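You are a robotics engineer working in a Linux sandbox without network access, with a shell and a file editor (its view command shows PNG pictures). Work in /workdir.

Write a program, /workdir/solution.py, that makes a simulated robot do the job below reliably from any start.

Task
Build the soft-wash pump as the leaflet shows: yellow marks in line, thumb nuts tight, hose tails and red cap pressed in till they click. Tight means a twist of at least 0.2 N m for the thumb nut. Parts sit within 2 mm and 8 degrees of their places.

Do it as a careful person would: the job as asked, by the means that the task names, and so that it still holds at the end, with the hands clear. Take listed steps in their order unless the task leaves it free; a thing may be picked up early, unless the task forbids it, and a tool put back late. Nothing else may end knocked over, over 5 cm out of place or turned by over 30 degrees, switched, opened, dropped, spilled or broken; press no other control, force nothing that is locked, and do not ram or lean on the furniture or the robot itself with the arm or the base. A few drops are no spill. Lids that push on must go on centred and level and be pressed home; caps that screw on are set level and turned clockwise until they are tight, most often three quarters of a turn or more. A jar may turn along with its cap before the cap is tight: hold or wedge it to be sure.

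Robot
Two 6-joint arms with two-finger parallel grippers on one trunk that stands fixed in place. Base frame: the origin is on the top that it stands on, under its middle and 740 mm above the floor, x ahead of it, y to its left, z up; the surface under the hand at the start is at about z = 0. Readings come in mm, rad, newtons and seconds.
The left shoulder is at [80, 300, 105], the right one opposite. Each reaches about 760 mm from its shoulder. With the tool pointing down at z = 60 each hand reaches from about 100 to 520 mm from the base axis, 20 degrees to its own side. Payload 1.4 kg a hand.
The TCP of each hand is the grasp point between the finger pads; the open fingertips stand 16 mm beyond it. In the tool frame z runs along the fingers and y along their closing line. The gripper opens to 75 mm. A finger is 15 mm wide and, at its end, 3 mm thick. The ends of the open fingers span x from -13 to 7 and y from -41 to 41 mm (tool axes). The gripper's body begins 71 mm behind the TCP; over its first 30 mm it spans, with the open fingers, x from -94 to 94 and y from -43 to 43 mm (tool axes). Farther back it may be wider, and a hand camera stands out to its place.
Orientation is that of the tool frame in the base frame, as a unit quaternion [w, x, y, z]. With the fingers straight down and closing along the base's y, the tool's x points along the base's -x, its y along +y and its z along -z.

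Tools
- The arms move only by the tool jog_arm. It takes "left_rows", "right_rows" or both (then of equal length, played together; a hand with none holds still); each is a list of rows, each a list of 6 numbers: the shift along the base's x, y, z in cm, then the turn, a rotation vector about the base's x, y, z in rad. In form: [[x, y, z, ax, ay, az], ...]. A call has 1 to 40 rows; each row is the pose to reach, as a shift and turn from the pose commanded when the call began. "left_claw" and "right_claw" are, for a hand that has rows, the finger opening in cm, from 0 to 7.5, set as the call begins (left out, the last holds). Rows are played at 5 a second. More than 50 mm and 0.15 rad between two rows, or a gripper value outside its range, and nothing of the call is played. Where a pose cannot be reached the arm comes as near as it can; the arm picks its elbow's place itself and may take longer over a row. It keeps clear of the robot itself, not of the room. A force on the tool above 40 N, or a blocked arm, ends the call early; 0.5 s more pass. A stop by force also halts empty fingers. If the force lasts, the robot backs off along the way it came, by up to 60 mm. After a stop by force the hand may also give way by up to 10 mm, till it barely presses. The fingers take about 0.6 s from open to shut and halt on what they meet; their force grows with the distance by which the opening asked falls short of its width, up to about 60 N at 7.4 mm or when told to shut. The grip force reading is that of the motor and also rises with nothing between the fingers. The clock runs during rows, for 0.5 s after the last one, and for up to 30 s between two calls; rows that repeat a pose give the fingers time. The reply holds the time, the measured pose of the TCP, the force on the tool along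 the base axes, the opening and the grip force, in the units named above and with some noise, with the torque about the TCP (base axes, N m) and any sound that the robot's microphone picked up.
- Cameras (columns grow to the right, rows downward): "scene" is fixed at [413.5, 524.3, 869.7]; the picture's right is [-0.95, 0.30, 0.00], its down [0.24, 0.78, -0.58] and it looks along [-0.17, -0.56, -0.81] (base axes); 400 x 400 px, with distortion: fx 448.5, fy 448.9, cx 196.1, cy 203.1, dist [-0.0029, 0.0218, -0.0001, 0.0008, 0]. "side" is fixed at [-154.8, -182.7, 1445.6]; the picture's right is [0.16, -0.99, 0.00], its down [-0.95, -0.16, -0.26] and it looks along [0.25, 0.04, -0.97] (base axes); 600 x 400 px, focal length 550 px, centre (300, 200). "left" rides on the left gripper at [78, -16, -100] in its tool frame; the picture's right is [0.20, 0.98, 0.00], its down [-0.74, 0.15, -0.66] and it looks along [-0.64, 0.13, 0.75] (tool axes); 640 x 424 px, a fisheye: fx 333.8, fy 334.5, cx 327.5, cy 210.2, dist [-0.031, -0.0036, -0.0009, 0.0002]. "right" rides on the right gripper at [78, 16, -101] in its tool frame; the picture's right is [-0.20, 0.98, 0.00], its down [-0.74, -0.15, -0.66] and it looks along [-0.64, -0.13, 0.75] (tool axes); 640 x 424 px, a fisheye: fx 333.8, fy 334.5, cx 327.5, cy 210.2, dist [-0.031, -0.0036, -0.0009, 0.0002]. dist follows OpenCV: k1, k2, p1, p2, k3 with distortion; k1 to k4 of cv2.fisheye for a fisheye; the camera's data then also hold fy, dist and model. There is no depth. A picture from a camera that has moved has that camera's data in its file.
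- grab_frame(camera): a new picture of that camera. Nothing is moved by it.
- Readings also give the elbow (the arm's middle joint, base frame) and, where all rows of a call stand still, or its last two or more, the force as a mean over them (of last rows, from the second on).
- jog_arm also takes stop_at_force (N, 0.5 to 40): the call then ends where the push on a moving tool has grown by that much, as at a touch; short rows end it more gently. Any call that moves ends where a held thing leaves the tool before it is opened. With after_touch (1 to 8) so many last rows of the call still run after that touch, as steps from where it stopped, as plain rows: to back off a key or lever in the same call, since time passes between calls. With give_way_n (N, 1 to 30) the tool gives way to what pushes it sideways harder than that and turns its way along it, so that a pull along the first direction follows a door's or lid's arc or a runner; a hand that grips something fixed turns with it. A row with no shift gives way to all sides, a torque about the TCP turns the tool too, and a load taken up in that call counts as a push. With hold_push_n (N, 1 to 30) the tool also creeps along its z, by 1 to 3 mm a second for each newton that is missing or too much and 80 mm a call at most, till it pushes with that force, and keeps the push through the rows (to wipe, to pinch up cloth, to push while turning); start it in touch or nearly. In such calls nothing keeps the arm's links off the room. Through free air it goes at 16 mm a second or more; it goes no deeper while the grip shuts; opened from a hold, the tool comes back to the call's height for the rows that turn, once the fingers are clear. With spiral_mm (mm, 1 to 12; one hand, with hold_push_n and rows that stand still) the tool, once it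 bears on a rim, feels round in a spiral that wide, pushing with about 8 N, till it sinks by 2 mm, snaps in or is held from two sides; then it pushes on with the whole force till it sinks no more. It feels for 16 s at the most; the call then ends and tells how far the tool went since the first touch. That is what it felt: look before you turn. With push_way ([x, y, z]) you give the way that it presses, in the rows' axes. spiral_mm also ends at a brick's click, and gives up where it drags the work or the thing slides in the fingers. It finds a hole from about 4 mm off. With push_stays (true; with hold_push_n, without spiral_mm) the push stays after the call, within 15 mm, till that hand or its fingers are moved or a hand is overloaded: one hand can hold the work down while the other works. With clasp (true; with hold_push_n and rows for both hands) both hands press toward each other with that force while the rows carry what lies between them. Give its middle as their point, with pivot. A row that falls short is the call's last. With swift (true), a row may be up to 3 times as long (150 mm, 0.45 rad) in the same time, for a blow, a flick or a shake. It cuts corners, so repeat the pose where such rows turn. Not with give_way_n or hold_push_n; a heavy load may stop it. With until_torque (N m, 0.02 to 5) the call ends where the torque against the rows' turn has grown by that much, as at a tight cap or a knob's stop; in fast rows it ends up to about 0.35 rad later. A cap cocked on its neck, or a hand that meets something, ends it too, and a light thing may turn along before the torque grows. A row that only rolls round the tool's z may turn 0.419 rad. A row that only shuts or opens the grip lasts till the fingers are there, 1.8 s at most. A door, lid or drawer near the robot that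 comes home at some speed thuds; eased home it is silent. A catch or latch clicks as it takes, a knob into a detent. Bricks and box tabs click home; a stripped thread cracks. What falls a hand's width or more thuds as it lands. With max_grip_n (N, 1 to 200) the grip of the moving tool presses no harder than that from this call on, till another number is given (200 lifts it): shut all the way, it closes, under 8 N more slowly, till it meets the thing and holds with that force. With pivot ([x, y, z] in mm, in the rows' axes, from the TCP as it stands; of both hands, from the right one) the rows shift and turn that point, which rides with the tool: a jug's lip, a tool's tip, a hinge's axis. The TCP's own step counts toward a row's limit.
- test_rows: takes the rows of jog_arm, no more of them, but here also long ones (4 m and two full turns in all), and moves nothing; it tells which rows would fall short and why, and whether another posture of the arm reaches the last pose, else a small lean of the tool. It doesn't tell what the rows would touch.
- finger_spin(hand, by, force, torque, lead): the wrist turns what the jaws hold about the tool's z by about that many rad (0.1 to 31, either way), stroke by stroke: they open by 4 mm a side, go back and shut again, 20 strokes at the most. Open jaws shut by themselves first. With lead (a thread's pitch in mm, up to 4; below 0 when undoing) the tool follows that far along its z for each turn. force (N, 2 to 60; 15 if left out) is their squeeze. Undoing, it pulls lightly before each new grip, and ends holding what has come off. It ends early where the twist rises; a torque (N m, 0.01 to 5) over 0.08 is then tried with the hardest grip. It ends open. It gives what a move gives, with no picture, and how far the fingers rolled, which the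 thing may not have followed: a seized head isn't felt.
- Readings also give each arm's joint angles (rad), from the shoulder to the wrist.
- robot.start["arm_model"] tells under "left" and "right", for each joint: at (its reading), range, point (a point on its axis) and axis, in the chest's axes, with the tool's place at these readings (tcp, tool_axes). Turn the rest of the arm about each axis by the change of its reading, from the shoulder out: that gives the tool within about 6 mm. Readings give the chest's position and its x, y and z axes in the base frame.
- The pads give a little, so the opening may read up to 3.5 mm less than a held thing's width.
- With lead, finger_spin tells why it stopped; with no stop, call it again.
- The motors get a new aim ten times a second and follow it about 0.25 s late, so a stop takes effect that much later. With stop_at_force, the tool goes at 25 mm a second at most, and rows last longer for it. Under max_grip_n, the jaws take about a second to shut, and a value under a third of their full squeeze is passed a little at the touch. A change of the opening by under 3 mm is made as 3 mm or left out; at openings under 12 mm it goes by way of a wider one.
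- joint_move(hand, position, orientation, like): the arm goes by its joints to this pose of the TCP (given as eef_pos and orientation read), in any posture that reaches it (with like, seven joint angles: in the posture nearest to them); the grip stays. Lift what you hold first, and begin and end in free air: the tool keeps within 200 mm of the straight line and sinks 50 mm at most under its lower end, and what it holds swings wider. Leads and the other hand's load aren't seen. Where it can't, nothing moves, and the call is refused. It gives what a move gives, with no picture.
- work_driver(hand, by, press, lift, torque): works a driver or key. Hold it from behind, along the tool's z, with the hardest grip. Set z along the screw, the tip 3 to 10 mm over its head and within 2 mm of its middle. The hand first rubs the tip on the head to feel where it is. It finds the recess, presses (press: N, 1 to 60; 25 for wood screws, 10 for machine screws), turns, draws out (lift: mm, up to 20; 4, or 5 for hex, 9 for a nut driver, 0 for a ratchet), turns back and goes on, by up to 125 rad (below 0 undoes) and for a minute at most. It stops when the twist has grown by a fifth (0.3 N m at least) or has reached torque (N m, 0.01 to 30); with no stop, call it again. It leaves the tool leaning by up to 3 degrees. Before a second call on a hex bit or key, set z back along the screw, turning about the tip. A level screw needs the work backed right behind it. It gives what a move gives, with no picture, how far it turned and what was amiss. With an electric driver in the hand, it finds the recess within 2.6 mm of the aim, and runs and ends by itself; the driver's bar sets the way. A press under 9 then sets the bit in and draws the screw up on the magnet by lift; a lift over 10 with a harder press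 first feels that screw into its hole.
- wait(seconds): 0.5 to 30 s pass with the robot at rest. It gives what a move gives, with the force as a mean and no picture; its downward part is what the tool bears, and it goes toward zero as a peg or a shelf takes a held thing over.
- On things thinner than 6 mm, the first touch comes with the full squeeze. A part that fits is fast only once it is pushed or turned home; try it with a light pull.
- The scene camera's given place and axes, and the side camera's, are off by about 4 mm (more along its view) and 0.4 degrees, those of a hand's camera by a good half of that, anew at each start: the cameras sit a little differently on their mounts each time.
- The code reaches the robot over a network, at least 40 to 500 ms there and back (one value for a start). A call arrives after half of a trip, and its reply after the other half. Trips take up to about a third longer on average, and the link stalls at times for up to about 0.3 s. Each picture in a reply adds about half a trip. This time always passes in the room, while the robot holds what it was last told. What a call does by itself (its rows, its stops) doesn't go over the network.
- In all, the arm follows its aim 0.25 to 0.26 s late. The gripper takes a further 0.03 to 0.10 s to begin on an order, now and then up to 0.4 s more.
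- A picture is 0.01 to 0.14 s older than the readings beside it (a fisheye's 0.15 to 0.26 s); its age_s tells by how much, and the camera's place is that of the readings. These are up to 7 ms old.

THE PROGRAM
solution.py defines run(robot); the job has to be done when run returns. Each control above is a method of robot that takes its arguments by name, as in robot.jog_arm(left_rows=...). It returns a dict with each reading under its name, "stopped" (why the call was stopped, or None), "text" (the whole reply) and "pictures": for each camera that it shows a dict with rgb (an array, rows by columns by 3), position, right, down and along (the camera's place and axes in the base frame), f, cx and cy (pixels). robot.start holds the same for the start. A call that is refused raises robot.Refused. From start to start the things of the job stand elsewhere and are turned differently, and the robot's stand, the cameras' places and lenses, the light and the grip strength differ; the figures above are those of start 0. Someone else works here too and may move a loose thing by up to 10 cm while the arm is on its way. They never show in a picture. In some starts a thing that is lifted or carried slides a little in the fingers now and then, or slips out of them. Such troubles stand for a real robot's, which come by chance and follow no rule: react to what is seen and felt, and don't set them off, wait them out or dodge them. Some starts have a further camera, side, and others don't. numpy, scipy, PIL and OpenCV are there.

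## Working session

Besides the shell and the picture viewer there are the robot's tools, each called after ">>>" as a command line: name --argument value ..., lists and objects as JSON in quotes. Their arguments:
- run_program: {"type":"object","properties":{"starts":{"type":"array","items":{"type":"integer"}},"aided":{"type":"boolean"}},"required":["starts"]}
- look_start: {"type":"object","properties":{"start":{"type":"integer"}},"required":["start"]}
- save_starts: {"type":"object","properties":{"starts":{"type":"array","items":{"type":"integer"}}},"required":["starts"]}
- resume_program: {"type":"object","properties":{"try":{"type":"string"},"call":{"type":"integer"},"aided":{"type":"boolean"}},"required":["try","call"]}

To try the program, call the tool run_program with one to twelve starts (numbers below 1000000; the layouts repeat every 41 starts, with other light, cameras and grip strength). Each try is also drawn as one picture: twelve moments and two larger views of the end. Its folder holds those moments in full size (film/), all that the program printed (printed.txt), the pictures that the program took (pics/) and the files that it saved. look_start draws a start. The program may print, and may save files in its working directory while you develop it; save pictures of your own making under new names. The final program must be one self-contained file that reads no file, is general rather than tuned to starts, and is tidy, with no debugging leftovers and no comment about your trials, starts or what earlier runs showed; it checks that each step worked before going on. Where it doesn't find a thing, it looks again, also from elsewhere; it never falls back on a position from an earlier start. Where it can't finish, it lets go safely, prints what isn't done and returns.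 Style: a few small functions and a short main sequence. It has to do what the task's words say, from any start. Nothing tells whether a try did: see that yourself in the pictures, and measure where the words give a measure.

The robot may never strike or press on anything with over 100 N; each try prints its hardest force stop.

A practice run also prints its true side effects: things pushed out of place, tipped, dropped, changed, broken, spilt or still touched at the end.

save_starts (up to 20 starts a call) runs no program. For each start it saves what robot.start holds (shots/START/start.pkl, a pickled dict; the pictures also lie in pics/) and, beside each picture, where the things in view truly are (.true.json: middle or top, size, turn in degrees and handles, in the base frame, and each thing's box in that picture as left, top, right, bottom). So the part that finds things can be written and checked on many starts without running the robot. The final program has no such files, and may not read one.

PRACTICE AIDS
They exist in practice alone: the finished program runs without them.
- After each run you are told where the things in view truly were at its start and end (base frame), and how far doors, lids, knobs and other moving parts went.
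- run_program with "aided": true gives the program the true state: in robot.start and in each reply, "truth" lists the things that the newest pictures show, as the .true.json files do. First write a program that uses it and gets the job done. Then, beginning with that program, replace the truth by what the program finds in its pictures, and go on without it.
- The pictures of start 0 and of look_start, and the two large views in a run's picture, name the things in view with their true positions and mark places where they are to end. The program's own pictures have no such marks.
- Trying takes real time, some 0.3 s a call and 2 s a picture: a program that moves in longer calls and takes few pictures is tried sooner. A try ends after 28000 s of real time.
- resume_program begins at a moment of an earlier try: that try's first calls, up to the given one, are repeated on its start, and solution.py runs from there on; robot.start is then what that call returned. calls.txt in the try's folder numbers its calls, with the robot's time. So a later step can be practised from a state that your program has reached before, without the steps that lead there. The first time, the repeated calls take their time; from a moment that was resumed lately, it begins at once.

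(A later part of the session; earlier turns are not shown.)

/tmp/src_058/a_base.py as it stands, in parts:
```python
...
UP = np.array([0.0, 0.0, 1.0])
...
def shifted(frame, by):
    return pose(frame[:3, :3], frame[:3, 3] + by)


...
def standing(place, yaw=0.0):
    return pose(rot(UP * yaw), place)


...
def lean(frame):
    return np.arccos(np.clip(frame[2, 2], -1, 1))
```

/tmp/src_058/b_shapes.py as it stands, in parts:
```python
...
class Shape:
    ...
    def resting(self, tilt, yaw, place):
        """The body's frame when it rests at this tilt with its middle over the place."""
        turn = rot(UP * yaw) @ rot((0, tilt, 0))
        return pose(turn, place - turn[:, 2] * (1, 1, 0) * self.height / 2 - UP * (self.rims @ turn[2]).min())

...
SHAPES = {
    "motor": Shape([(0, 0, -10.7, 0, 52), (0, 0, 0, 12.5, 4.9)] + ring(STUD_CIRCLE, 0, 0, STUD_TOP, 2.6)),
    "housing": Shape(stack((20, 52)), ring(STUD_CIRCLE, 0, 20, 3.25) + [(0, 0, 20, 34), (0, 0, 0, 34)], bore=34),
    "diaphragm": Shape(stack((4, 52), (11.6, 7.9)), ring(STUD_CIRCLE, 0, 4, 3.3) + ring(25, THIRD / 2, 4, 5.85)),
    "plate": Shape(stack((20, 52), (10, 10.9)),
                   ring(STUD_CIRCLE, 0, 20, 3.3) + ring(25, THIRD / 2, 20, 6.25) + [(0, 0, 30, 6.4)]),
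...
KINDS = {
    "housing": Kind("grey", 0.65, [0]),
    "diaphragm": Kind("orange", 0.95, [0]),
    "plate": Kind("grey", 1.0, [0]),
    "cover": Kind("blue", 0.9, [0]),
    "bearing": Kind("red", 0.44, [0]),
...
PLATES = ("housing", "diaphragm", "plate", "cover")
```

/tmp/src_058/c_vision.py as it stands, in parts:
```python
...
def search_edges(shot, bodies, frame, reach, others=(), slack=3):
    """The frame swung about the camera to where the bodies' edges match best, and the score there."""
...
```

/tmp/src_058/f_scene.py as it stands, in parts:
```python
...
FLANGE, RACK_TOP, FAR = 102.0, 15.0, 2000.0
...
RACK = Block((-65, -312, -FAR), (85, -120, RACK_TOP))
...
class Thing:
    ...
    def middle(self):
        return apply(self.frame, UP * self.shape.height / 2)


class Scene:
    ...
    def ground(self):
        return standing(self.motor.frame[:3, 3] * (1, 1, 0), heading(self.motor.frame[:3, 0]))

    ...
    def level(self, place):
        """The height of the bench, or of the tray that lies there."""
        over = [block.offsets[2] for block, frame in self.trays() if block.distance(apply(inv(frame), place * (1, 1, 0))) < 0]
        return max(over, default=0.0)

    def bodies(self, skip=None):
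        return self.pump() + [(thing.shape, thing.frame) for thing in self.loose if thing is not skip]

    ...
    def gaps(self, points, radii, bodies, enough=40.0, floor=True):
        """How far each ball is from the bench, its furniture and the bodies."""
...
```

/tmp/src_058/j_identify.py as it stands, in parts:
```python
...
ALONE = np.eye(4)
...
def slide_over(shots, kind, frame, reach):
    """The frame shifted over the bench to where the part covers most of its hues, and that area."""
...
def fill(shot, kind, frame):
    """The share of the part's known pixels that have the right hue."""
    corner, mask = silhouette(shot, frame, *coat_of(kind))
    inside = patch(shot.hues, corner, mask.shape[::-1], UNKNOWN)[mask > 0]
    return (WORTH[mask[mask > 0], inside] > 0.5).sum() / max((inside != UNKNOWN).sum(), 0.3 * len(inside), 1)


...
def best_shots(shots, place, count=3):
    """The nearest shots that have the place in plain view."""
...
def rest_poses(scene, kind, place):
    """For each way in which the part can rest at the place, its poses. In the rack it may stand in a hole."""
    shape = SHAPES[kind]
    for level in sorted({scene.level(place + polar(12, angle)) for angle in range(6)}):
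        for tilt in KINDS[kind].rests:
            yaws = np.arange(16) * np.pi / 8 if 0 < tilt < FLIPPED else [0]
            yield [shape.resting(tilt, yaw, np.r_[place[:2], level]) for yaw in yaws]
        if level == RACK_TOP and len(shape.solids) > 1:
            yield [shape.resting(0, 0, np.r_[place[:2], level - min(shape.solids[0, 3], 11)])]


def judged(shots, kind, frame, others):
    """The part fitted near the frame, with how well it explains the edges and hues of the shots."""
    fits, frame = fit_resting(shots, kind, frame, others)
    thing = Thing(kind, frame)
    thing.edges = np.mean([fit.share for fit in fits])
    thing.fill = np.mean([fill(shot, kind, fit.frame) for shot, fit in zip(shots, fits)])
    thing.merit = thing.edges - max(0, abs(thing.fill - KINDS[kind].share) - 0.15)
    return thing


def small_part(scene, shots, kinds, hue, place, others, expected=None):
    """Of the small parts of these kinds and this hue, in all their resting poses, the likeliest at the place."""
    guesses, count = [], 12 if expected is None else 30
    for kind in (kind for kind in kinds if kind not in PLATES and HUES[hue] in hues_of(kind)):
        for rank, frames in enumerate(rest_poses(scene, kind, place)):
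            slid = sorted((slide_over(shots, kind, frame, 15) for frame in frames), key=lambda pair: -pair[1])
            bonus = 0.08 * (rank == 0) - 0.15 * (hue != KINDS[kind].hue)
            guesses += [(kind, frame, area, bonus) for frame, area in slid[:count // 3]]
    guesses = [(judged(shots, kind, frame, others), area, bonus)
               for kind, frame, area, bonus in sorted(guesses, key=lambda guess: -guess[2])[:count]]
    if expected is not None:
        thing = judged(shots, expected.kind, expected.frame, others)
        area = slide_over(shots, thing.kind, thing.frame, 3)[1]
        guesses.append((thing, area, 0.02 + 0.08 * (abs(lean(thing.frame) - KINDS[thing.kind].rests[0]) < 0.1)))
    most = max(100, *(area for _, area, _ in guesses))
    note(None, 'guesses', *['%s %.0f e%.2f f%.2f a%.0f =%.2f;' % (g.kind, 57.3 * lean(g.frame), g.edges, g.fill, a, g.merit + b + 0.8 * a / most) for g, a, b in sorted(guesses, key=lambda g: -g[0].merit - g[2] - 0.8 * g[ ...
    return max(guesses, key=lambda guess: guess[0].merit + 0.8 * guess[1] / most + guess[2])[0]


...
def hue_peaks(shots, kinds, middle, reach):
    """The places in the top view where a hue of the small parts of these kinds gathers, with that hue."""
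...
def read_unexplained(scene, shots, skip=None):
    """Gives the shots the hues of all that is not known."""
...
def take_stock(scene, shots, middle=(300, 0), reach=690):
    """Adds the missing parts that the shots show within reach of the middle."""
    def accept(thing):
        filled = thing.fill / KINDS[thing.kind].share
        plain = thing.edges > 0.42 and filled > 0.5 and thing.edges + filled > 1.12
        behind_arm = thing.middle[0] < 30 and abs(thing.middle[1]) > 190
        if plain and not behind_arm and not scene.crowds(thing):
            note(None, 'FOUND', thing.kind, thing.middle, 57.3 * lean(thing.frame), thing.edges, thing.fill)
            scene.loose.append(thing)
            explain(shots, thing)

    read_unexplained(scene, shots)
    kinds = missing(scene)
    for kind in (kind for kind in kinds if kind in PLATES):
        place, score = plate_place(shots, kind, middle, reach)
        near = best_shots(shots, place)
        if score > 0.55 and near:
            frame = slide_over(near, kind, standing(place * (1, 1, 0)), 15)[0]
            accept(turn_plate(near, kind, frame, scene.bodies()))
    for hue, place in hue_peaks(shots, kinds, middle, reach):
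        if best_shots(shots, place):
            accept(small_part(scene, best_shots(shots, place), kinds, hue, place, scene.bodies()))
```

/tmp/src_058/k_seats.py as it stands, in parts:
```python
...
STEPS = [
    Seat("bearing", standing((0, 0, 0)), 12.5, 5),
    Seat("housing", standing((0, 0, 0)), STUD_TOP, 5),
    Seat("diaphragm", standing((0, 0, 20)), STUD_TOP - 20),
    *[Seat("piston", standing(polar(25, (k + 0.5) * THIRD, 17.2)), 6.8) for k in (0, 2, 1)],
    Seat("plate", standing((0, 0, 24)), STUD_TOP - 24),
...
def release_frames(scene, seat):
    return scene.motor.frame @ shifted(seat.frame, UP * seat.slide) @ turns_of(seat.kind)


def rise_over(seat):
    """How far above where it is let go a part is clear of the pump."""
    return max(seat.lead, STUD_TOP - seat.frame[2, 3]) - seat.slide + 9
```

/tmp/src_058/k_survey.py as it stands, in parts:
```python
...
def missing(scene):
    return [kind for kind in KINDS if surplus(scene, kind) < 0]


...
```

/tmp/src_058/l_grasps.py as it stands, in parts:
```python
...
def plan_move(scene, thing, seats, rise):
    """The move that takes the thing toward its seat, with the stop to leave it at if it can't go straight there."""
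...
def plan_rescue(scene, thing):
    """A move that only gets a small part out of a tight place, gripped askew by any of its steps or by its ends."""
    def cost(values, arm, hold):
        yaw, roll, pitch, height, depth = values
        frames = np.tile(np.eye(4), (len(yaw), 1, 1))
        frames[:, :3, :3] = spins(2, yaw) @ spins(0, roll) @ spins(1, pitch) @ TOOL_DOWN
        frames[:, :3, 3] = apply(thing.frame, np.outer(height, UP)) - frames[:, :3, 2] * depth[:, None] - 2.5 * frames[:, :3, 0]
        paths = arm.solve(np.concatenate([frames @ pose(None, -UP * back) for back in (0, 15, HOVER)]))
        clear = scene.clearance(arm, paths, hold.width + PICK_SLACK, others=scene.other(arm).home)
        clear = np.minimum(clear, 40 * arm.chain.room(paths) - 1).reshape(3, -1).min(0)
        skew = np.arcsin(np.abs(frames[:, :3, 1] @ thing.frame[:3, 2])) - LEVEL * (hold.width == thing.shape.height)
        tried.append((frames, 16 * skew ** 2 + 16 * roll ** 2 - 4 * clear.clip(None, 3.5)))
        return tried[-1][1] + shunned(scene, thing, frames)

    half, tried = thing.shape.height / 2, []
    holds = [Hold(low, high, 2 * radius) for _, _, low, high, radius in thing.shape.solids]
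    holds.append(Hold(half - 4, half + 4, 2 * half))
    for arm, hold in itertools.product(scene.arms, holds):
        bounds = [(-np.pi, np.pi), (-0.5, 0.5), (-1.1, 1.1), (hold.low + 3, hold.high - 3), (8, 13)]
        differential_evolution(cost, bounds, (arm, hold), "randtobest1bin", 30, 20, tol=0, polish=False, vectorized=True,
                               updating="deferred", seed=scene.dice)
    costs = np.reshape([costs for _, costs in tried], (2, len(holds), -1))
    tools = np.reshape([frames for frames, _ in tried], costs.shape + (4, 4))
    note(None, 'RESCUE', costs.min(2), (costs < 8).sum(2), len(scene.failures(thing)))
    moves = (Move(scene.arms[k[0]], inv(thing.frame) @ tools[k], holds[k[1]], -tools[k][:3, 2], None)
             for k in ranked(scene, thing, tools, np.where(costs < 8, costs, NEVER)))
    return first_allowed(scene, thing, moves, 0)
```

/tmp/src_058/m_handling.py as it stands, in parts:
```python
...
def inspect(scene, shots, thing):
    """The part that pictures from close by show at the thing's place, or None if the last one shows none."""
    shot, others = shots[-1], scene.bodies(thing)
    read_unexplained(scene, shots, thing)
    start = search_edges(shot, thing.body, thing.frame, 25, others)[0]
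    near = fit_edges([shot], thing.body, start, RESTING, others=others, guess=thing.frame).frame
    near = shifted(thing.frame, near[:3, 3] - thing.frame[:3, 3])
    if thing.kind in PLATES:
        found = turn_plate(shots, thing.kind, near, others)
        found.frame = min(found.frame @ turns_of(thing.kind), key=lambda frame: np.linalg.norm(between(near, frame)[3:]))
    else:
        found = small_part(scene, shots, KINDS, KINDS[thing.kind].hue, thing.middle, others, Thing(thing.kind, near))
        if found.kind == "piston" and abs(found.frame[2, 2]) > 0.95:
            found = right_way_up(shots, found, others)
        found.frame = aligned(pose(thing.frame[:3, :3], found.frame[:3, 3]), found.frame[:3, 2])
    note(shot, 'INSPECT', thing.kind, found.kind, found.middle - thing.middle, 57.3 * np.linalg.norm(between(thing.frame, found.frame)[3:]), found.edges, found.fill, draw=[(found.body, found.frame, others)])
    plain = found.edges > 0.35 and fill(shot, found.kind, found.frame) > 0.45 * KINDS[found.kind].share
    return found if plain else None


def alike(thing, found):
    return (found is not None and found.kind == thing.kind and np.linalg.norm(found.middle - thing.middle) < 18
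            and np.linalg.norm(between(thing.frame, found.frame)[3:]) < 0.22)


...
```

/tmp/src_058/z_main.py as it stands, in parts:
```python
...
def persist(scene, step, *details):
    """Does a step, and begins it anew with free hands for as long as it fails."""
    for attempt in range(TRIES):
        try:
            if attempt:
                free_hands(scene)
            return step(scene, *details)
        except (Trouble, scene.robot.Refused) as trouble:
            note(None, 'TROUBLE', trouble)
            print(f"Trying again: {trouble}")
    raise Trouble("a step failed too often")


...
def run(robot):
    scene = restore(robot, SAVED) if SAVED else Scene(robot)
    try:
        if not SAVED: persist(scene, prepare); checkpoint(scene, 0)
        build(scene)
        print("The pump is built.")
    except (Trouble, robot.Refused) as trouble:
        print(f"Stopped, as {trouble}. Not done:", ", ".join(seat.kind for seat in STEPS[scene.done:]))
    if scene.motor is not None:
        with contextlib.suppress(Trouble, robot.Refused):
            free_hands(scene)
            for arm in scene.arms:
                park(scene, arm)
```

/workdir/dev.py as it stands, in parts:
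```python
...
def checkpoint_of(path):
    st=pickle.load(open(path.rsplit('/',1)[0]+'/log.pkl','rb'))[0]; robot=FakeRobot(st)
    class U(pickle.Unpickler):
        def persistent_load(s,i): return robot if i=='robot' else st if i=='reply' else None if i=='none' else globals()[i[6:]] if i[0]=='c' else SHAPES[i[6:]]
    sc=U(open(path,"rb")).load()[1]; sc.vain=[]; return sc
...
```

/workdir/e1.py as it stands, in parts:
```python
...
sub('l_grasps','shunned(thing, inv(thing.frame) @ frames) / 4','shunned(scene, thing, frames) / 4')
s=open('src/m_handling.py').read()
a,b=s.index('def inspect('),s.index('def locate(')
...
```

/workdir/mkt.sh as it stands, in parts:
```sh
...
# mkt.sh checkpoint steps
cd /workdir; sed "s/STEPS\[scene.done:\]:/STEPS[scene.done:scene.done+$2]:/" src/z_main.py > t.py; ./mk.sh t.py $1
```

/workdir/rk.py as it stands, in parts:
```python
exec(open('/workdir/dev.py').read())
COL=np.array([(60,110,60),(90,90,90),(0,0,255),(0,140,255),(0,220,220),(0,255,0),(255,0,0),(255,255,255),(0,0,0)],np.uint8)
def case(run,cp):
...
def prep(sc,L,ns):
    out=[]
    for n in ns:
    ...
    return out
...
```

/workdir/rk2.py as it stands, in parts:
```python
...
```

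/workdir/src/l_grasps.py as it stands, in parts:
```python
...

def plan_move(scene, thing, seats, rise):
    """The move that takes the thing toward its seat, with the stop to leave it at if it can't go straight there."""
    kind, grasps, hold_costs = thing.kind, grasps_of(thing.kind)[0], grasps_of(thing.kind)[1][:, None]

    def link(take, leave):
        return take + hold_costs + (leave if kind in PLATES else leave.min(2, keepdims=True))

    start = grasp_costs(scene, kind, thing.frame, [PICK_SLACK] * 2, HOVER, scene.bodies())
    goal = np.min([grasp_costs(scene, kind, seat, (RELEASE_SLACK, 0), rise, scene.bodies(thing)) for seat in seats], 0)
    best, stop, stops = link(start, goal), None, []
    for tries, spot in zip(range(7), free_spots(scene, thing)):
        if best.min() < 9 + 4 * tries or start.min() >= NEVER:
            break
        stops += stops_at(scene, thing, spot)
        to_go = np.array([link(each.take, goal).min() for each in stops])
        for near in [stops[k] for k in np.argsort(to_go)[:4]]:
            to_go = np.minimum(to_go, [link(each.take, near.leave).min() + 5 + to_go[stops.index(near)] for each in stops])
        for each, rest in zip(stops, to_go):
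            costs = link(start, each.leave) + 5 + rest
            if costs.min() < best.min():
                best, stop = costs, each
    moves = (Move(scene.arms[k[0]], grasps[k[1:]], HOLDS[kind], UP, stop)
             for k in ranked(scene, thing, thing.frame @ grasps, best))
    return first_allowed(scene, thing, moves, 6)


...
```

```bash
cd /workdir; python3 -c "
exec(open('/workdir/dev.py').read()); print(repr(RACK.offsets[2]))"; sed -i 's/if level == RACK_TOP and len(shape.solids) > 1:/if np.isclose(level, RACK_TOP) and len(shape.solids) > 1:/' src/j_identify.py; python3 rk2.py; grep -n "RACK_TOP\|\.level(" src/*.py | cut -c1-170; grep -n "def height_over_seat" -A32 src/n_seating.py
```

```text
np.float64(14.999999999984999)
[230] p 0 z23 ev22 e0.54 a116 | p 90 z24 ev18 e0.48 a120 | p 61 z23 ev21 e0.48 a131 | p 180 z23 ev24 e0.60 a117 | p 0 z16 ev27 e0.73 a129 | t 98 z23 ev19 e0.45 a57 | t 0 z36 ev30 e0.53 a18 | t 0 z26 ev51 e0.70 a38
[230, 231] p 0 z23 ev17 e0.50 a159 | p 90 z24 ev17 e0.46 a165 | p 61 z23 ev18 e0.51 a167 | p 180 z23 ev11 e0.41 a161 | p 0 z16 ev14 e0.48 a167 | t 98 z23 ev24 e0.48 a132 | t 0 z36 ev17 e0.42 a89 | t 0 z26 ev13 e0.40 a121
[246] p 0 z23 ev15 e0.49 a158 | p 90 z24 ev29 e0.56 a161 | p 61 z23 ev23 e0.54 a160 | p 180 z23 ev28 e0.64 a155 | p 0 z16 ev30 e0.79 a173 | t 98 z23 ev18 e0.44 a108 | t 0 z36 ev33 e0.54 a56 | t 0 z26 ev44 e0.64 a78
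[246, 247] p 0 z23 ev16 e0.49 a123 | p 90 z24 ev18 e0.48 a133 | p 61 z23 ev20 e0.51 a127 | p 180 z23 ev24 e0.59 a120 | p 0 z16 ev25 e0.67 a133 | t 98 z23 ev21 e0.46 a61 | t 0 z36 ev40 e0.60 a38 | t 0 z26 ev48 e0.67 a53
[261] p 0 z23 ev18 e0.53 a106 | p 90 z24 ev26 e0.53 a123 | p 61 z23 ev22 e0.52 a116 | p 180 z23 ev21 e0.52 a108 | p 0 z16 ev29 e0.66 a119 | t 98 z23 ev22 e0.45 a76 | t 0 z36 ev42 e0.63 a127 | t 0 z26 ev43 e0.64 a154
[102] p 0 z23 ev25 e0.62 a234 | p 90 z24 ev13 e0.43 a239 | p 61 z23 ev14 e0.46 a249 | p 180 z23 ev14 e0.48 a222 | p 0 z16 ev17 e0.57 a244 | t 98 z23 ev14 e0.41 a288 | t 0 z36 ev31 e0.54 a275 | t 0 z26 ev38 e0.60 a301
[22, 26, 28] p 0 z23 ev29 e0.53 a224 | p 90 z24 ev24 e0.60 a228 | p 61 z23 ev26 e0.62 a219 | p 180 z23 ev22 e0.42 a222 | p 0 z16 ev15 e0.39 a224 | t 98 z23 ev33 e0.65 a293 | t 0 z36 ev50 e0.68 a271 | t 0 z26 ev49 e0.71 a321
[22, 28, 27] p 0 z23 ev39 e0.76 a338 | p 90 z24 ev36 e0.66 a332 | p 61 z23 ev35 e0.66 a329 | p 180 z23 ev34 e0.64 a330 | p 0 z16 ev25 e0.63 a335 | t 98 z23 ev44 e0.58 a381 | t 0 z36 ev72 e0.83 a338 | t 0 z26 ev70 e0.84 a409
src/f_scene.py:6:FLANGE, RACK_TOP, FAR = 102.0, 15.0, 2000.0
src/f_scene.py:9:RACK = Block((-65, -312, -FAR), (85, -120, RACK_TOP))
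src/i_colour.py:70:    rack = spread(RACK.distance(apply(inv(scene.ground()), shot.on_level(flat, RACK_TOP) * (1, 1, 0))) < -7)
src/j_identify.py:117:    for level in sorted({scene.level(place + polar(12, angle)) for angle in range(6)}):
src/j_identify.py:121:        if np.isclose(level, RACK_TOP) and len(shape.solids) > 1:
src/k_survey.py:78:            return min(things, key=lambda thing: (len(scene.failures(thing)), scene.level(thing.middle)))
99:def height_over_seat(scene, arms, seat, most):
100-    """The least such height in pictures from where the hands are and then from elsewhere, till one is at most so much.
101-
102-    A part that is not in its seat at all has to be looked for.
103-    """
104-    heights, place = [], apply(scene.motor.frame @ seat.frame, UP * 10)
105-    for arm, elsewhere in [(arm, False) for arm in arms] + [(arms[0], True)] * 3:
106-        postures = view_postures(scene, arm, place, (150, 230), (0.5, 1.1)) if elsewhere else []
107-        if len(postures):
108-            take_turn(scene, arm)
109-        height = height_in_shot(scene, look_from(scene, arm, postures[0]) if len(postures) else look(scene, arm), seat)
110-        heights += [] if height is None else [height]
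111-        if height is not None and height <= most:
112-            break
113-    if not heights:
114-        scene.built.pop()
115-        raise lose(scene, Thing(seat.kind, seat.frame), scene.motor.middle)
116-    return min(heights)
117-
118-
119-# ---------------------------------------------------------------- seating a part
120-
121-def bear_along(arm, frames, forces, shakes):
122-    """Leads the tool through the poses while the held part bears down with the forces."""
123-    path = arm.solve(np.array(frames))
124-    push = np.outer(forces, arm.bend(path[-1], arm.held.frame[:3, 3], -UP))
125-    arm.play([*(path + push + arm.tremor(shakes)), path[-1] + push[-1]])
126-
127-
128-def rub_in(arm, rim, depth, turn):
129-    """Sets the part on the rim of its guide and rubs it round in a growing spiral; tells whether it sank that deep."""
130-    heights, force = np.array([3, 3, 3, 2.5, 2, 1, 0, -1, -2, -2, -2, -2, -2]), 2.5
131-    shakes = np.r_[0.018, 0.015, 0.012, [0.009] * 10]
```

```bash
cd /workdir; python3 - <<'E'
import re
def sub(f,a,b):
    s=open(f).read(); assert s.count(a)==1,(f,a,s.count(a)); open(f,'w').write(s.replace(a,b))
sub('src/l_grasps.py','(hold.low + 3, hold.high - 3), (8, 13)]','(hold.low + 2.8, hold.high - 2.8), (8, 13)]')
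sub('src/f_scene.py','''    def bodies(self, skip=None):''','''    def on_rack(self, place):
        return np.isclose(self.level(place), RACK_TOP)

    def bodies(self, skip=None):''')
f='src/j_identify.py'
sub(f,'''    thing.edges = np.mean([fit.share for fit in fits])
''','''    thing.edges = np.mean([fit.share for fit in fits])
    thing.evidence = np.mean([(fit.share - 0.3) * fit.count for fit in fits])
''')
sub(f,'''def small_part(scene, shots, kinds, hue, place, others, expected=None):
    """Of the small parts of these kinds and this hue, in all their resting poses, the likeliest at the place."""
''','''def grey_on_rack(scene, shots, kinds, place, others, expected):
    """The grey part that meets the most edges at the place; against the grey rack its hue tells little."""
    others = [*others, (RACK, shifted(scene.ground(), -2.5 * UP))]
    guesses = [] if expected is None else [(expected.kind, expected.frame)]
    for kind in (kind for kind in kinds if kind not in PLATES and KINDS[kind].hue == "grey"):
        for frames in rest_poses(scene, kind, place):
            slid = sorted((slide_over(shots, kind, frame, 15) for frame in frames), key=lambda pair: -pair[1])
            guesses += [(kind, frame) for frame, _ in slid[:3]]
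            guesses += [(kind, search_edges(shots[0], [(SHAPES[kind], ALONE)], frames[0], 20, others)[0])] * 0
    things = [judged(shots, kind, frame, others) for kind, frame in guesses]
    note(None, 'rack', *['%s %.0f z%.0f e%.2f f%.2f ev%.0f;' % (g.kind, 57.3 * lean(g.frame), g.middle[2], g.edges, g.fill, g.evidence) for g in sorted(things, key=lambda g: -g.evidence)[:3]])
    return max(things, key=lambda thing: thing.evidence * (1.2 if thing.frame[2, 3] < RACK_TOP - 3 else 1))


def small_part(scene, shots, kinds, hue, place, others, expected=None):
    """Of the small parts of these kinds and this hue, in all their resting poses, the likeliest at the place."""
    if hue == "grey" and scene.on_rack(place) and {"piston", "tail"} & set(kinds):
        return grey_on_rack(scene, shots, kinds, place, others, expected)
''')
sub(f,'''    for hue, place in hue_peaks(shots, kinds, middle, reach):
        if best_shots(shots, place):
            accept(small_part(scene, best_shots(shots, place), kinds, hue, place, scene.bodies()))
''','''    for on_rack in (False, True):
        kinds = missing(scene)
        for hue, place in hue_peaks(shots, kinds, middle, reach):
            if scene.on_rack(place) == on_rack and best_shots(shots, place):
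                accept(small_part(scene, best_shots(shots, place), kinds, hue, place, scene.bodies()))
''')
f='src/m_handling.py'
sub(f,'''        found = small_part(scene, shots, KINDS, KINDS[thing.kind].hue, thing.middle, others, Thing(thing.kind, near))
''','''        kinds = sorted({seat.kind for seat in STEPS[scene.done:]})
        found = small_part(scene, shots, kinds, KINDS[thing.kind].hue, thing.middle, others, Thing(thing.kind, near))
''')
sub(f,'''    plain = found.edges > 0.35 and fill(shot, found.kind, found.frame) > 0.45 * KINDS[found.kind].share
    return found if plain else None
''','''    filled = fill(shot, found.kind, found.frame) / KINDS[found.kind].share
    plain = found.edges > 0.35 and filled > 0.45 or scene.on_rack(found.middle) and found.edges > 0.5 and filled > 0.1
    return found if plain else None
''')
E
cat > rk3.py <<'E'
exec(open('/workdir/rk.py').read())
import re,sys
V=len(sys.argv)>1
def note(shot,*a,**k):
    if a[0] in('rack',) and V or a[0]=='FOUND' and a[1] in('tail','piston') and a[2][2]>12: print('   ',*[('%.2f'%x if isinstance(x,float) else x) for x in a])
P=np.array([365,42,25.])
for run in ('036_start176','040_start258','045_start340','059_start381','059_start422'):
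    notes=open(f'/workdir/runs/{run}/notes.txt').read()
    try: arms,L,sc=case(run,0)
    except Exception as e: print(run,e); continue
    done=0
    for line in notes.split('\n'):
        m=re.search(r'CHECKPOINT (\d+)$',line)
        if m: done=int(m[1])
        m=re.search(r'SURVEY (\[.*\])',line)
        if m:
            sc=checkpoint_of(f'/workdir/runs/{run}/cp_{done}.pkl'); sc.loose=[t for t in sc.loose if np.linalg.norm(t.middle-P)>30] if done else []
            ss=prep(sc,L,eval(m[1])); t0=time.time(); print(run,'survey',done); take_stock(sc,ss); print('    missing',missing(sc),len(sc.loose),'%.0fs'%(time.time()-t0))
        m=re.search(r'#(\d+) INSPECT (tail|piston)',line)
        if m:
            sc=checkpoint_of(f'/workdir/runs/{run}/cp_{done}.pkl'); n=int(m[1]); s=prep(sc,L,[n])[0]
            fr=s.e['fits'][0][1]
            if np.linalg.norm(fr[:2,3]-P[:2])<30:
                sc.loose=[t for t in sc.loose if np.linalg.norm(t.middle-P)>30]
                for off in ((0,0,0),(4,-3,0),(-4,4,0)):
                    th=Thing('tail',standing(np.array([365,42,5.])+off)); sc.loose.append(th)
                    f=inspect(sc,prep(sc,L,[n]),th); sc.loose.pop()
                    print(run,'inspect',n,None if f is None else (f.kind,f.middle.round(),round(57.3*lean(f.frame)),round(f.edges,2),round(f.fill,2),alike(th,f)))
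E
time python3 rk3.py
```

```text
036_start176 survey 0
    FOUND tail [364.34  42.23  26.  ] 0.00 0.77 0.99
    missing [] 18 15s
036_start176 survey 0
    FOUND tail [363.59  42.81  26.  ] 0.00 0.85 0.99
    missing [] 18 15s
036_start176 survey 17
    FOUND tail [363.51  42.04  26.  ] 0.00 0.90 0.97
    missing [] 1 6s
036_start176 survey 17
    FOUND tail [364.25  42.17  26.  ] 0.00 0.86 0.90
    missing [] 1 7s
036_start176 survey 17
    FOUND tail [365.06  43.14  26.  ] 0.00 0.86 0.99
    missing [] 1 7s
036_start176 survey 17
    FOUND tail [308.99  44.34  26.  ] 0.00 0.46 0.66
    FOUND tail [363.09  41.03  26.  ] 0.00 0.94 0.99
    missing [] 2 7s
036_start176 survey 17
    FOUND tail [364.12  41.56  26.  ] 0.00 0.88 0.93
    missing [] 1 5s
036_start176 survey 17
    FOUND tail [363.94  43.22  26.  ] 0.00 0.89 0.80
    missing [] 1 5s
036_start176 survey 17
    FOUND tail [364.74  43.05  26.  ] 0.00 0.88 0.99
    missing [] 1 7s
036_start176 survey 17
    FOUND tail [364.82  42.78  26.  ] 0.00 0.88 0.95
    missing [] 1 7s
036_start176 survey 17
    FOUND tail [363.72  42.48  26.  ] 0.00 0.87 0.99
    missing [] 1 6s
036_start176 survey 17
    FOUND tail [364.45  41.96  26.  ] 0.00 0.86 0.92
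    missing [] 1 4s
036_start176 survey 17
    FOUND tail [363.81  42.02  26.  ] 0.00 0.88 0.96
    missing [] 1 8s
036_start176 survey 17
    FOUND tail [363.94  42.84  26.  ] 0.00 0.81 0.94
    missing [] 1 6s
036_start176 survey 17
    FOUND tail [363.79  42.84  26.  ] 0.00 0.90 0.91
    FOUND tail [310.26  42.74  21.  ] 0.00 0.58 0.53
    missing [] 2 6s
036_start176 survey 17
    FOUND tail [364.09  42.59  26.  ] 0.00 0.88 0.91
    missing [] 1 7s
036_start176 survey 17
    FOUND tail [363.86  42.18  26.  ] 0.00 0.91 0.80
    missing [] 1 5s
040_start258 survey 0
    FOUND tail [362.14  43.15  26.  ] 0.00 0.83 0.76
    missing [] 18 12s
040_start258 survey 0
    FOUND tail [363.18  44.12  26.  ] 0.00 0.73 0.96
    missing [] 18 15s
040_start258 survey 12
    FOUND tail [362.37  41.99  26.  ] 0.00 0.70 0.99
    missing [] 6 5s
040_start258 survey 16
    missing [] 2 3s
040_start258 survey 17
    FOUND tail [364.41  41.32  26.  ] 0.00 0.81 1.00
    missing [] 1 8s
040_start258 inspect 304 ('tail', array([362.,  44.,  26.]), 0, np.float64(0.64), np.float64(0.53), np.True_)
040_start258 inspect 304 ('tail', array([362.,  44.,  26.]), 0, np.float64(0.64), np.float64(0.53), np.True_)
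040_start258 inspect 304 ('tail', array([362.,  44.,  26.]), 0, np.float64(0.62), np.float64(0.53), np.True_)
040_start258 inspect 305 ('tail', array([364.,  44.,  26.]), 0, np.float64(0.64), np.float64(0.67), np.True_)
040_start258 inspect 305 ('tail', array([365.,  44.,  26.]), 0, np.float64(0.66), np.float64(0.67), np.True_)
040_start258 inspect 305 ('tail', array([364.,  44.,  26.]), 0, np.float64(0.65), np.float64(0.67), np.True_)
045_start340 survey 0
    FOUND tail [365.2   43.93  26.  ] 0.00 0.81 1.00
    missing [] 18 16s
045_start340 inspect 235 ('tail', array([363.,  41.,  26.]), 0, np.float64(0.67), np.float64(0.48), np.True_)
045_start340 inspect 235 ('tail', array([363.,  41.,  26.]), 0, np.float64(0.68), np.float64(0.48), np.True_)
045_start340 inspect 235 ('tail', array([363.,  41.,  26.]), 0, np.float64(0.68), np.float64(0.48), np.True_)
045_start340 inspect 236 ('tail', array([363.,  40.,  26.]), 0, np.float64(0.74), np.float64(0.64), np.True_)
045_start340 inspect 236 ('tail', array([363.,  40.,  26.]), 0, np.float64(0.74), np.float64(0.64), np.True_)
045_start340 inspect 236 ('tail', array([363.,  40.,  26.]), 0, np.float64(0.74), np.float64(0.64), np.True_)
045_start340 inspect 242 ('tail', array([366.,  47.,  26.]), 0, np.float64(0.58), np.float64(0.52), np.True_)
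045_start340 inspect 242 ('tail', array([366.,  46.,  26.]), 0, np.float64(0.59), np.float64(0.52), np.True_)
045_start340 inspect 242 ('tail', array([366.,  46.,  26.]), 0, np.float64(0.59), np.float64(0.53), np.True_)
045_start340 inspect 243 ('tail', array([366.,  44.,  26.]), 0, np.float64(0.76), np.float64(0.69), np.True_)
045_start340 inspect 243 ('tail', array([366.,  44.,  26.]), 0, np.float64(0.76), np.float64(0.69), np.True_)
045_start340 inspect 243 ('tail', array([366.,  45.,  26.]), 0, np.float64(0.75), np.float64(0.69), np.True_)
045_start340 survey 17
    FOUND tail [364.08  42.3   26.  ] 0.00 0.81 0.98
    missing [] 1 6s
045_start340 inspect 257 ('tail', array([362.,  44.,  26.]), 0, np.float64(0.59), np.float64(0.53), np.True_)
045_start340 inspect 257 ('tail', array([363.,  44.,  24.]), 0, np.float64(0.64), np.float64(0.53), np.True_)
045_start340 inspect 257 ('tail', array([362.,  44.,  26.]), 0, np.float64(0.58), np.float64(0.53), np.True_)
045_start340 inspect 258 ('tail', array([361.,  44.,  26.]), 0, np.float64(0.63), np.float64(0.7), np.True_)
045_start340 inspect 258 ('tail', array([362.,  43.,  25.]), 0, np.float64(0.63), np.float64(0.7), np.True_)
045_start340 inspect 258 ('tail', array([361.,  44.,  26.]), 0, np.float64(0.65), np.float64(0.7), np.True_)
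045_start340 survey 17
    FOUND tail [363.9   42.26  26.  ] 0.00 0.82 1.00
    FOUND tail [368.02  28.66  36.  ] 0.00 0.57 0.64
    missing [] 2 4s
045_start340 inspect 273 ('tail', array([361.,  44.,  26.]), 0, np.float64(0.67), np.float64(0.63), np.True_)
045_start340 inspect 273 ('tail', array([361.,  44.,  26.]), 0, np.float64(0.68), np.float64(0.63), np.True_)
045_start340 inspect 273 ('tail', array([361.,  44.,  26.]), 0, np.float64(0.68), np.float64(0.63), np.True_)
059_start381 survey 0
    FOUND tail [366.    44.69  26.  ] 0.00 0.87 0.84
    missing [] 18 15s
059_start381 inspect 230 ('tail', array([362.,  45.,  26.]), 0, np.float64(0.7), np.float64(0.32), np.True_)
059_start381 inspect 230 ('tail', array([362.,  45.,  26.]), 0, np.float64(0.7), np.float64(0.32), np.True_)
059_start381 inspect 230 ('tail', array([362.,  45.,  26.]), 0, np.float64(0.7), np.float64(0.32), np.True_)
059_start381 inspect 231 ('tail', array([363.,  43.,  25.]), 0, np.float64(0.73), np.float64(0.42), np.True_)
059_start381 inspect 231 ('tail', array([364.,  43.,  25.]), 0, np.float64(0.73), np.float64(0.42), np.True_)
059_start381 inspect 231 ('tail', array([363.,  43.,  26.]), 0, np.float64(0.73), np.float64(0.42), np.True_)
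059_start381 survey 17
    FOUND tail [364.29  43.39  26.  ] 0.00 0.85 0.99
    missing [] 1 4s
059_start381 inspect 246 ('tail', array([362.,  45.,  26.]), 0, np.float64(0.64), np.float64(0.38), np.True_)
059_start381 inspect 246 ('tail', array([362.,  45.,  26.]), 0, np.float64(0.64), np.float64(0.38), np.True_)
059_start381 inspect 246 ('tail', array([362.,  45.,  27.]), 0, np.float64(0.64), np.float64(0.38), np.True_)
059_start381 inspect 247 ('tail', array([362.,  45.,  27.]), 0, np.float64(0.71), np.float64(0.32), np.True_)
059_start381 inspect 247 ('tail', array([362.,  45.,  26.]), 0, np.float64(0.71), np.float64(0.32), np.True_)
059_start381 inspect 247 ('tail', array([362.,  45.,  26.]), 0, np.float64(0.71), np.float64(0.32), np.True_)
059_start381 survey 17
    FOUND tail [363.77  42.79  26.  ] 0.00 0.84 1.00
    missing [] 1 5s
059_start381 inspect 261 ('tail', array([362.,  45.,  26.]), 0, np.float64(0.66), np.float64(0.48), np.True_)
059_start381 inspect 261 ('tail', array([362.,  45.,  26.]), 0, np.float64(0.65), np.float64(0.48), np.True_)
059_start381 inspect 261 ('tail', array([362.,  45.,  26.]), 0, np.float64(0.66), np.float64(0.47), np.True_)
059_start422 survey 0
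    FOUND tail [365.48  42.17  26.  ] 0.00 0.85 0.93
    missing [] 18 15s
059_start422 survey 0
    FOUND tail [365.2   43.25  26.  ] 0.00 0.85 0.93
    missing [] 18 16s
059_start422 inspect 102 ('tail', array([362.,  47.,  26.]), 0, np.float64(0.6), np.float64(0.69), np.True_)
059_start422 inspect 102 ('tail', array([363.,  47.,  26.]), 0, np.float64(0.6), np.float64(0.69), np.True_)
059_start422 inspect 102 ('tail', array([362.,  47.,  26.]), 0, np.float64(0.6), np.float64(0.69), np.True_)
real	4m30.216s
user	5m41.215s
sys	0m1.036s
```

```bash
cd /workdir; sed -i '/\[0\])\] \* 0$/d' src/j_identify.py; cat > rk4.py <<'E'
exec(open('/workdir/rk.py').read())
import re,sys
for d in sorted(glob.glob('/workdir/runs/055_*'))[int(sys.argv[1])::2]:
    run=d.split('/')[-1]; arms,L,sc=case(run,0)
    ss=prep(sc,L,eval(re.search(r'SURVEY (\[.*\])',open(d+'/notes.txt').read())[1])); read_unexplained(sc,ss); out=[]
    for hue,place in hue_peaks(ss,['piston','tail'],(300,0),690):
        if sc.on_rack(place) and best_shots(ss,place):
            t=small_part(sc,best_shots(ss,place),['piston','tail'],hue,place,sc.bodies()); fl=t.fill/0.95
            if t.edges>0.42 and fl>0.5 and t.edges+fl>1.12: out.append('%s %.0f z%.0f e%.2f f%.2f ev%.0f'%(t.kind,57.3*lean(t.frame),t.middle[2],t.edges,t.fill,t.evidence))
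    print(run,out,flush=True)
E
(OMP_NUM_THREADS=1 timeout 150 python3 rk4.py 0 > /tmp/r0 &  OMP_NUM_THREADS=1 timeout 150 python3 rk4.py 1 > /tmp/r1; wait); cat /tmp/r0 /tmp/r1
```

```text
055_start338 []
055_start341 []
055_start343 []
055_start345 []
055_start347 []
055_start369 []
055_start339 []
055_start342 []
055_start344 []
055_start346 []
055_start348 []
055_start410 []
```

```bash
cd /workdir; grep -n "PLAN\|INSPECT\|TROUBLE\|FLIP\|FOUND.*\(piston\|inlet\)\|AROUND" runs/059_start405/notes.txt | sed 's/  */ /g' | cut -c1-120 | awk -F'[c ]' '{print}' | sed -n '7,200p' | grep -v "housing\|diaphragm\|plate\|bearing" | head -60; echo; grep "PLAN\|INSPECT\|TROUBLE\|FOUND\|AROUND" runs/059_start391/notes.txt | grep "inlet\|AROUND" | sed 's/  */ /g' | cut -c1-120 | tail -26
```

```text
44:c135 AROUND [ 82.8 -17.5 6. ] [36, 37, 38, 39]
143:c261 PLAN piston left [131.2 48.2 7.8] None
145:c264 FLIP 2.05
146:c264 #70 INSPECT piston piston [ 0.5 0.2 -1. ] 0.00 0.86 0.99
176:c298 PLAN piston right [297.1 107.4 7.8] None
178:c301 FLIP 0.47
179:c301 #80 INSPECT piston piston [-2.2 -4.3 0. ] 180.01 0.77 0.55
181:c304 FLIP 0.57
182:c304 #81 INSPECT piston piston [-1.6 -3.9 0. ] 180.01 0.80 0.73
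183:c304 TROUBLE the piston lies otherwise than was thought
187:c311 PLAN piston left [295.6 103.6 7.8] None
189:c314 FLIP 0.66
190:c314 #82 INSPECT piston piston [-1.8 4.1 -0. ] 0.00 0.70 0.97
201:c335 PLAN piston left [396.4 128.7 7.8] None
203:c338 FLIP 1.91
204:c338 #87 INSPECT piston piston [-1.3 -0.5 -2.1] 0.00 0.78 0.97
236:c374 PLAN piston left [180. -15. 7.8] [219.9 294.1 8.9]
238:c377 FLIP 0.45
239:c377 #98 INSPECT piston piston [-1.5 0.4 -1.1] 0.00 0.72 0.96
249:c401 PLAN piston left [225. 300. 8.9] None
251:c405 FLIP 0.84
252:c405 #102 INSPECT piston piston [-8.6 -4.9 -1.1] 90.01 0.46 0.89
254:c408 #103 INSPECT piston piston [-7.8 -5.9 -0.6] 30.04 0.72 1.00
255:c408 TROUBLE the piston lies otherwise than was thought
256:c414 PLAN piston left [217.2 294.1 8.3] None
258:c417 #104 INSPECT piston piston [ 0.6 -0.3 1.6] 0.02 0.75 1.00
275:c439 TROUBLE the piston is not where it was
276:c457 AROUND [263.4 193.7 151.3] [112, 113, 114, 115]
279:c501 FOUND piston [454.5 72.8 7.8] 0.00 0.79 0.93
282:c505 PLAN piston left [454.5 72.8 7.8] None
284:c508 FLIP 0.47
285:c508 #130 INSPECT piston piston [-2.2 0.7 -6.1] 180.01 0.74 0.96
287:c511 FLIP 0.52
288:c511 #131 INSPECT piston piston [-3.6 0.8 0. ] 180.01 0.77 0.93
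289:c511 TROUBLE the piston lies otherwise than was thought
290:c518 PLAN piston right [450.8 73.6 7.8] [ 218.8 -250.3 8.9]
292:c521 FLIP 0.60
293:c521 #132 INSPECT piston piston [ 0.2 -2.8 0. ] 0.00 0.70 0.92
305:c548 PLAN piston right [ 225. -255. 8.9] None
307:c551 #136 INSPECT piston piston [-8.1 5.7 -0.6] 30.87 0.67 1.00
309:c554 #137 INSPECT piston piston [-8.2 5.7 -0.6] 31.19 0.72 1.00
310:c554 TROUBLE the piston lies otherwise than was thought
311:c560 PLAN piston right [ 216.8 -249.3 8.3] None
313:c563 #138 INSPECT piston piston [-0.1 0.7 0.5] 0.35 0.61 1.00
375:c640 PLAN inlet left [195.6 -71.7 8. ] None
377:c643 #158 INSPECT inlet inlet [-2.5 4.7 -2. ] 0.00 0.74 0.94
407:c677 PLAN inlet left [208.9 48.6 8. ] None
409:c680 #168 INSPECT inlet inlet [-0.6 0.6 -0.8] 0.00 0.82 0.95
438:c712 PLAN inlet left [467. -52.1 8. ] None
440:c715 #178 INSPECT inlet inlet [-6.3 2.8 -3.4] 0.00 0.71 0.90
451:c730 TROUBLE the inlet was missed
452:c736 PLAN inlet left [463.4 -50.9 1.2] None
454:c739 #181 INSPECT inlet inlet [13.9 14.2 6.5] 90.80 0.29 0.00
456:c742 #182 INSPECT inlet inlet [ 20. -16.6 6.7] 68.26 0.43 0.27
457:c742 TROUBLE the inlet is not where it was
458:c757 AROUND [463.4 -50.9 1.2] [184, 185, 186]
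460:c757 FOUND inlet [494.7 -82.8 7.7] 90.01 0.66 0.59

c112 FOUND inlet [ 51.8 -57.6 8. ] 0.00 0.92 0.91
c112 FOUND inlet [446.7 72.4 8. ] 0.00 0.87 0.91
c112 FOUND inlet [ 476.1 -123.2 8. ] 0.00 0.90 0.92
c408 PLAN inlet left [ 51.8 -57.6 8. ] None
c411 #106 INSPECT inlet inlet [ 15.5 -13.1 -0.3] 90.01 0.54 0.00
c414 #107 INSPECT inlet inlet [-14.3 11.2 -0.1] 67.61 0.41 0.00
c414 TROUBLE the inlet is not where it was
c432 AROUND [ 51.8 -57.6 8. ] [109, 110, 111, 112]
c432 FOUND inlet [ 105. -117.5 8. ] 0.00 0.83 0.91
c437 PLAN inlet left [446.7 72.4 8. ] None
c440 #113 INSPECT inlet inlet [-0.9 -0.5 -0.9] 0.00 0.78 0.97
c547 TROUBLE the inlet did not go in
c563 PLAN inlet right [ 476.1 -123.2 8. ] None
c566 #142 INSPECT inlet inlet [ 2.8 0.6 -1. ] 0.00 0.85 0.92
c618 PLAN inlet left [ 105. -117.5 8. ] None
c621 #155 INSPECT inlet inlet [ 1.6 -1. 0.7] 0.00 0.65 0.92
c656 PLAN inlet right [225. 0. 7.9] None
c659 #166 INSPECT inlet inlet [-1.3 11.1 -0.2] 157.19 0.57 0.61
c662 #167 INSPECT inlet inlet [-0.5 7.5 0. ] 90.62 0.59 0.56
c662 TROUBLE the inlet lies otherwise than was thought
c668 PLAN inlet right [224.5 7.5 7.9] None
c671 #168 INSPECT inlet inlet [-3.7 -0.4 -0.2] 101.23 0.81 0.80
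c674 #169 INSPECT inlet inlet [-3.7 -0.8 -0.2] 99.35 0.70 0.78
c674 TROUBLE the inlet lies otherwise than was thought
c680 PLAN inlet right [220.8 6.7 7.7] None
c683 #170 INSPECT inlet inlet [-0.3 -0.8 -0.1] 0.14 0.71 0.76
```

```bash
cd /workdir; python3 - <<'E'
def sub(f,a,b):
    s=open(f).read(); assert s.count(a)==1,(f,a,s.count(a)); open(f,'w').write(s.replace(a,b))
sub('src/j_identify.py','thing.edges + filled > 1.12\n','thing.edges + filled > (1.35 if scene.on_rack(thing.middle) else 1.12)\n')
sub('src/j_identify.py','''    """Adds the missing parts that the shots show within reach of the middle."""''','''    """Adds the missing parts that the shots show within reach of the middle; the rack, where they show least, comes last."""''')
f='src/z_main.py'
sub(f,'''        except (Trouble, scene.robot.Refused) as trouble:''','''        except (Trouble, ValueError, scene.robot.Refused) as trouble:''')
sub(f,'''    except (Trouble, robot.Refused) as trouble:
        print(f"Stopped''','''    except Exception as trouble:
        print(f"Stopped''')
sub(f,'''contextlib.suppress(Trouble, robot.Refused)''','''contextlib.suppress(Trouble, ValueError, robot.Refused)''')
E
cat > rk5.py <<'E'
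exec(open('/workdir/rk.py').read())
arms,L,sc=case('059_start405',9)
first_allowed=lambda scene,thing,moves,spare: next(moves,None)
def note(s,*a,**k): print('  ',*[str(x).replace('\n','') for x in a])
sc.loose=[t for t in sc.loose if t.kind!='inlet']
for kind in KINDS:
    if kind in PLATES: continue
    th=Thing(kind,SHAPES[kind].resting(KINDS[kind].rests[min(1,len(KINDS[kind].rests)-1)],1.0,np.array([494.7,-82.8,0]))); sc.loose.append(th)
    m=plan_rescue(sc,th); print(kind,m and (m.arm.name,m.hold,m.way.round(2))); 
    if kind=='inlet':
        print('plan_move',plan_move(sc,th,release_frames(sc,STEPS[9])[:1],rise_over(STEPS[9])) is not None, sc.gaps(th.middle[None],0.0,[],200,floor=False))
    sc.loose.pop()
E
time python3 rk5.py; grep -n "def grey_on_rack" -A16 src/j_identify.py; awk 'length>128{print FILENAME": "FNR": "length}' src/*.py | head; grep -n "\.clip(\|== RACK\|== FLANGE" src/*.py | grep "==" 
```

```text
   RESCUE [[-12.04  33.44] [-14.    30.96]] [[ 420    0] [1844    0]] 0
bearing ('right', Hold(low=np.float64(0.0), high=np.float64(12.0), width=np.float64(32.0), aside=0), array([-0.25, -0.53,  0.81]))
   RESCUE [[ -7.04  -9.6    0.11] [-13.05 -14.    -5.65]] [[ 768  534  934] [1915 1846 1116]] 0
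piston ('right', Hold(low=np.float64(6.800000000000001), high=np.float64(15.600000000000001), width=np.float64(17.8), aside=0), array([-0.27, -0.42,  0.87]))
   RESCUE [[ -5.79  -7.27   0.86] [-13.98 -14.    -4.64]] [[ 254  177  912] [1613 2010  770]] 0
inlet ('right', Hold(low=np.float64(6.0), high=np.float64(16.0), width=np.float64(15.4), aside=0), array([-0.33, -0.52,  0.79]))
plan_move True [59.16]
   RESCUE [[ -6.03  -3.53   1.04] [-13.98 -14.    -5.24]] [[ 637   81 1024] [1825 1891  502]] 0
outlet ('right', Hold(low=np.float64(6.0), high=np.float64(16.0), width=np.float64(15.4), aside=0), array([-0.3 , -0.46,  0.83]))
   RESCUE [[ -1.12 -12.31  -0.93] [ -8.07 -14.    -5.04]] [[ 519 1095  637] [1776 2172  615]] 0
nut ('right', Hold(low=np.float64(20.0), high=np.float64(32.0), width=np.float64(25.3), aside=0), array([-0.34, -0.54,  0.77]))
   RESCUE [[ -5.54 -13.18 -14.     8.35] [-14.   -14.   -14.     8.35]] [[1237  758 1651    0] [1783 2245 2122    0]] 0
tail ('right', Hold(low=np.float64(10.0), high=np.float64(21.3), width=np.float64(16.8), aside=0), array([-0.13, -0.51,  0.85]))
   RESCUE [[-11.86   7.05] [-14.     2.64]] [[ 887    9] [2340  339]] 0
cap ('right', Hold(low=np.float64(0.0), high=np.float64(22.0), width=np.float64(31.8), aside=0), array([-0.27, -0.42,  0.87]))
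136:def grey_on_rack(scene, shots, kinds, place, others, expected):
137-    """The grey part that meets the most edges at the place; against the grey rack its hue tells little."""
138-    others = [*others, (RACK, shifted(scene.ground(), -2.5 * UP))]
139-    guesses = [] if expected is None else [(expected.kind, expected.frame)]
140-    for kind in (kind for kind in kinds if kind not in PLATES and KINDS[kind].hue == "grey"):
141-        for frames in rest_poses(scene, kind, place):
142-            slid = sorted((slide_over(shots, kind, frame, 15) for frame in frames), key=lambda pair: -pair[1])
143-            guesses += [(kind, frame) for frame, _ in slid[:3]]
144-    things = [judged(shots, kind, frame, others) for kind, frame in guesses]
145-    note(None, 'rack', *['%s %.0f z%.0f e%.2f f%.2f ev%.0f;' % (g.kind, 57.3 * lean(g.frame), g.middle[2], g.edges, g.fill, g.evidence) for g in sorted(things, key=lambda g: -g.evidence)[:3]])
146-    return max(things, key=lambda thing: thing.evidence * (1.2 if thing.frame[2, 3] < RACK_TOP - 3 else 1))
147-
148-
149-def small_part(scene, shots, kinds, hue, place, others, expected=None):
150-    """Of the small parts of these kinds and this hue, in all their resting poses, the likeliest at the place."""
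151-    if hue == "grey" and scene.on_rack(place) and {"piston", "tail"} & set(kinds):
152-        return grey_on_rack(scene, shots, kinds, place, others, expected)
src/j_identify.py: 145: 192
src/j_identify.py: 166: 236
src/m_handling.py: 28: 207
src/n_seating.py: 51: 133
src/n_seating.py: 95: 159
real	1m51.177s
user	3m31.763s
sys	0m5.058s
```

```bash
cd /workdir; sed -n 436,460p runs/059_start405/notes.txt | sed 's/  */ /g' | cut -c1-150; ls runs/059_start405/film | head -20
```

```text
c707 #177 SEATED inlet 0.0/0.82 2.8/0.45 5.3/0.48 9.8/0.55 39
c707 CHECKPOINT 9
c712 PLAN inlet left [467. -52.1 8. ] None
c715 guesses inlet 0 e0.71 f0.90 a203 =1.59; inlet 0 e0.70 f0.88 a210 =1.58; inlet 68 e0.64 f0.88 a203 =1.41;
c715 #178 INSPECT inlet inlet [-6.3 2.8 -3.4] 0.00 0.71 0.90
c715 #178 locate inlet [ 0.1 -0.1 -0.7 0.1 -0.1 0. ] sh 0.71/70
c718 #179 locate inlet [ 2. -1.3 -2.1 0. -0.5 -0.1] sh 0.64/143
c719 miss [-0.6 0.7 -4.5 0.6 0.3 -0.2] [ 6. -5.1 0.2]
c721 miss [-0.4 -0.1 -3.1 0.4 0.3 -0.1] [-4.5 3.9 -0.6]
c723 miss [ 0.1 -0.1 -2.3 0.3 0.3 -0.1] [-3.1 2.9 -1.4]
c725 miss [ 0.2 0.3 -0.6 0.1 0.1 -0. ] [-0.6 0.3 0.6]
c726 #180 locate inlet [ 0.7 -0.4 -0.6 -0.2 -0.3 -0.5] sh 0.56/218
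c727 gentle -0.40
c728 ! stopped in row 3 (left hand): the held thing left the tool; the commanded pose is now the measured one
c728 gap 0.00 15.40 45.60 1.48
c730 TROUBLE the inlet was missed
c736 PLAN inlet left [463.4 -50.9 1.2] None
c739 guesses inlet 90 e0.29 f0.00 a-85 =-1.05; inlet 68 e0.31 f0.16 a-109 =-1.06; inlet 68 e0.31 f0.00 a-100 =-1.14;
c739 #181 INSPECT inlet inlet [13.9 14.2 6.5] 90.80 0.29 0.00
c742 guesses inlet 68 e0.43 f0.27 a-122 =-0.93; inlet 68 e0.43 f0.16 a-127 =-1.07; inlet 68 e0.42 f0.14 a-126 =-1.10;
c742 #182 INSPECT inlet inlet [ 20. -16.6 6.7] 68.26 0.43 0.27
c742 TROUBLE the inlet is not where it was
c757 AROUND [463.4 -50.9 1.2] [184, 185, 186]
c757 guesses inlet 90 e0.66 f0.59 a35 =0.87; inlet 90 e0.60 f0.43 a53 =0.81; inlet 0 e0.76 f0.40 a18 =0.73;
c757 FOUND inlet [494.7 -82.8 7.7] 90.01 0.66 0.59
00_0s.png
01_53s.png
02_98s.png
03_152s.png
04_228s.png
05_344s.png
06_528s.png
07_747s.png
08_987s.png
09_1166s.png
10_1368s.png
11_1564s.png
```

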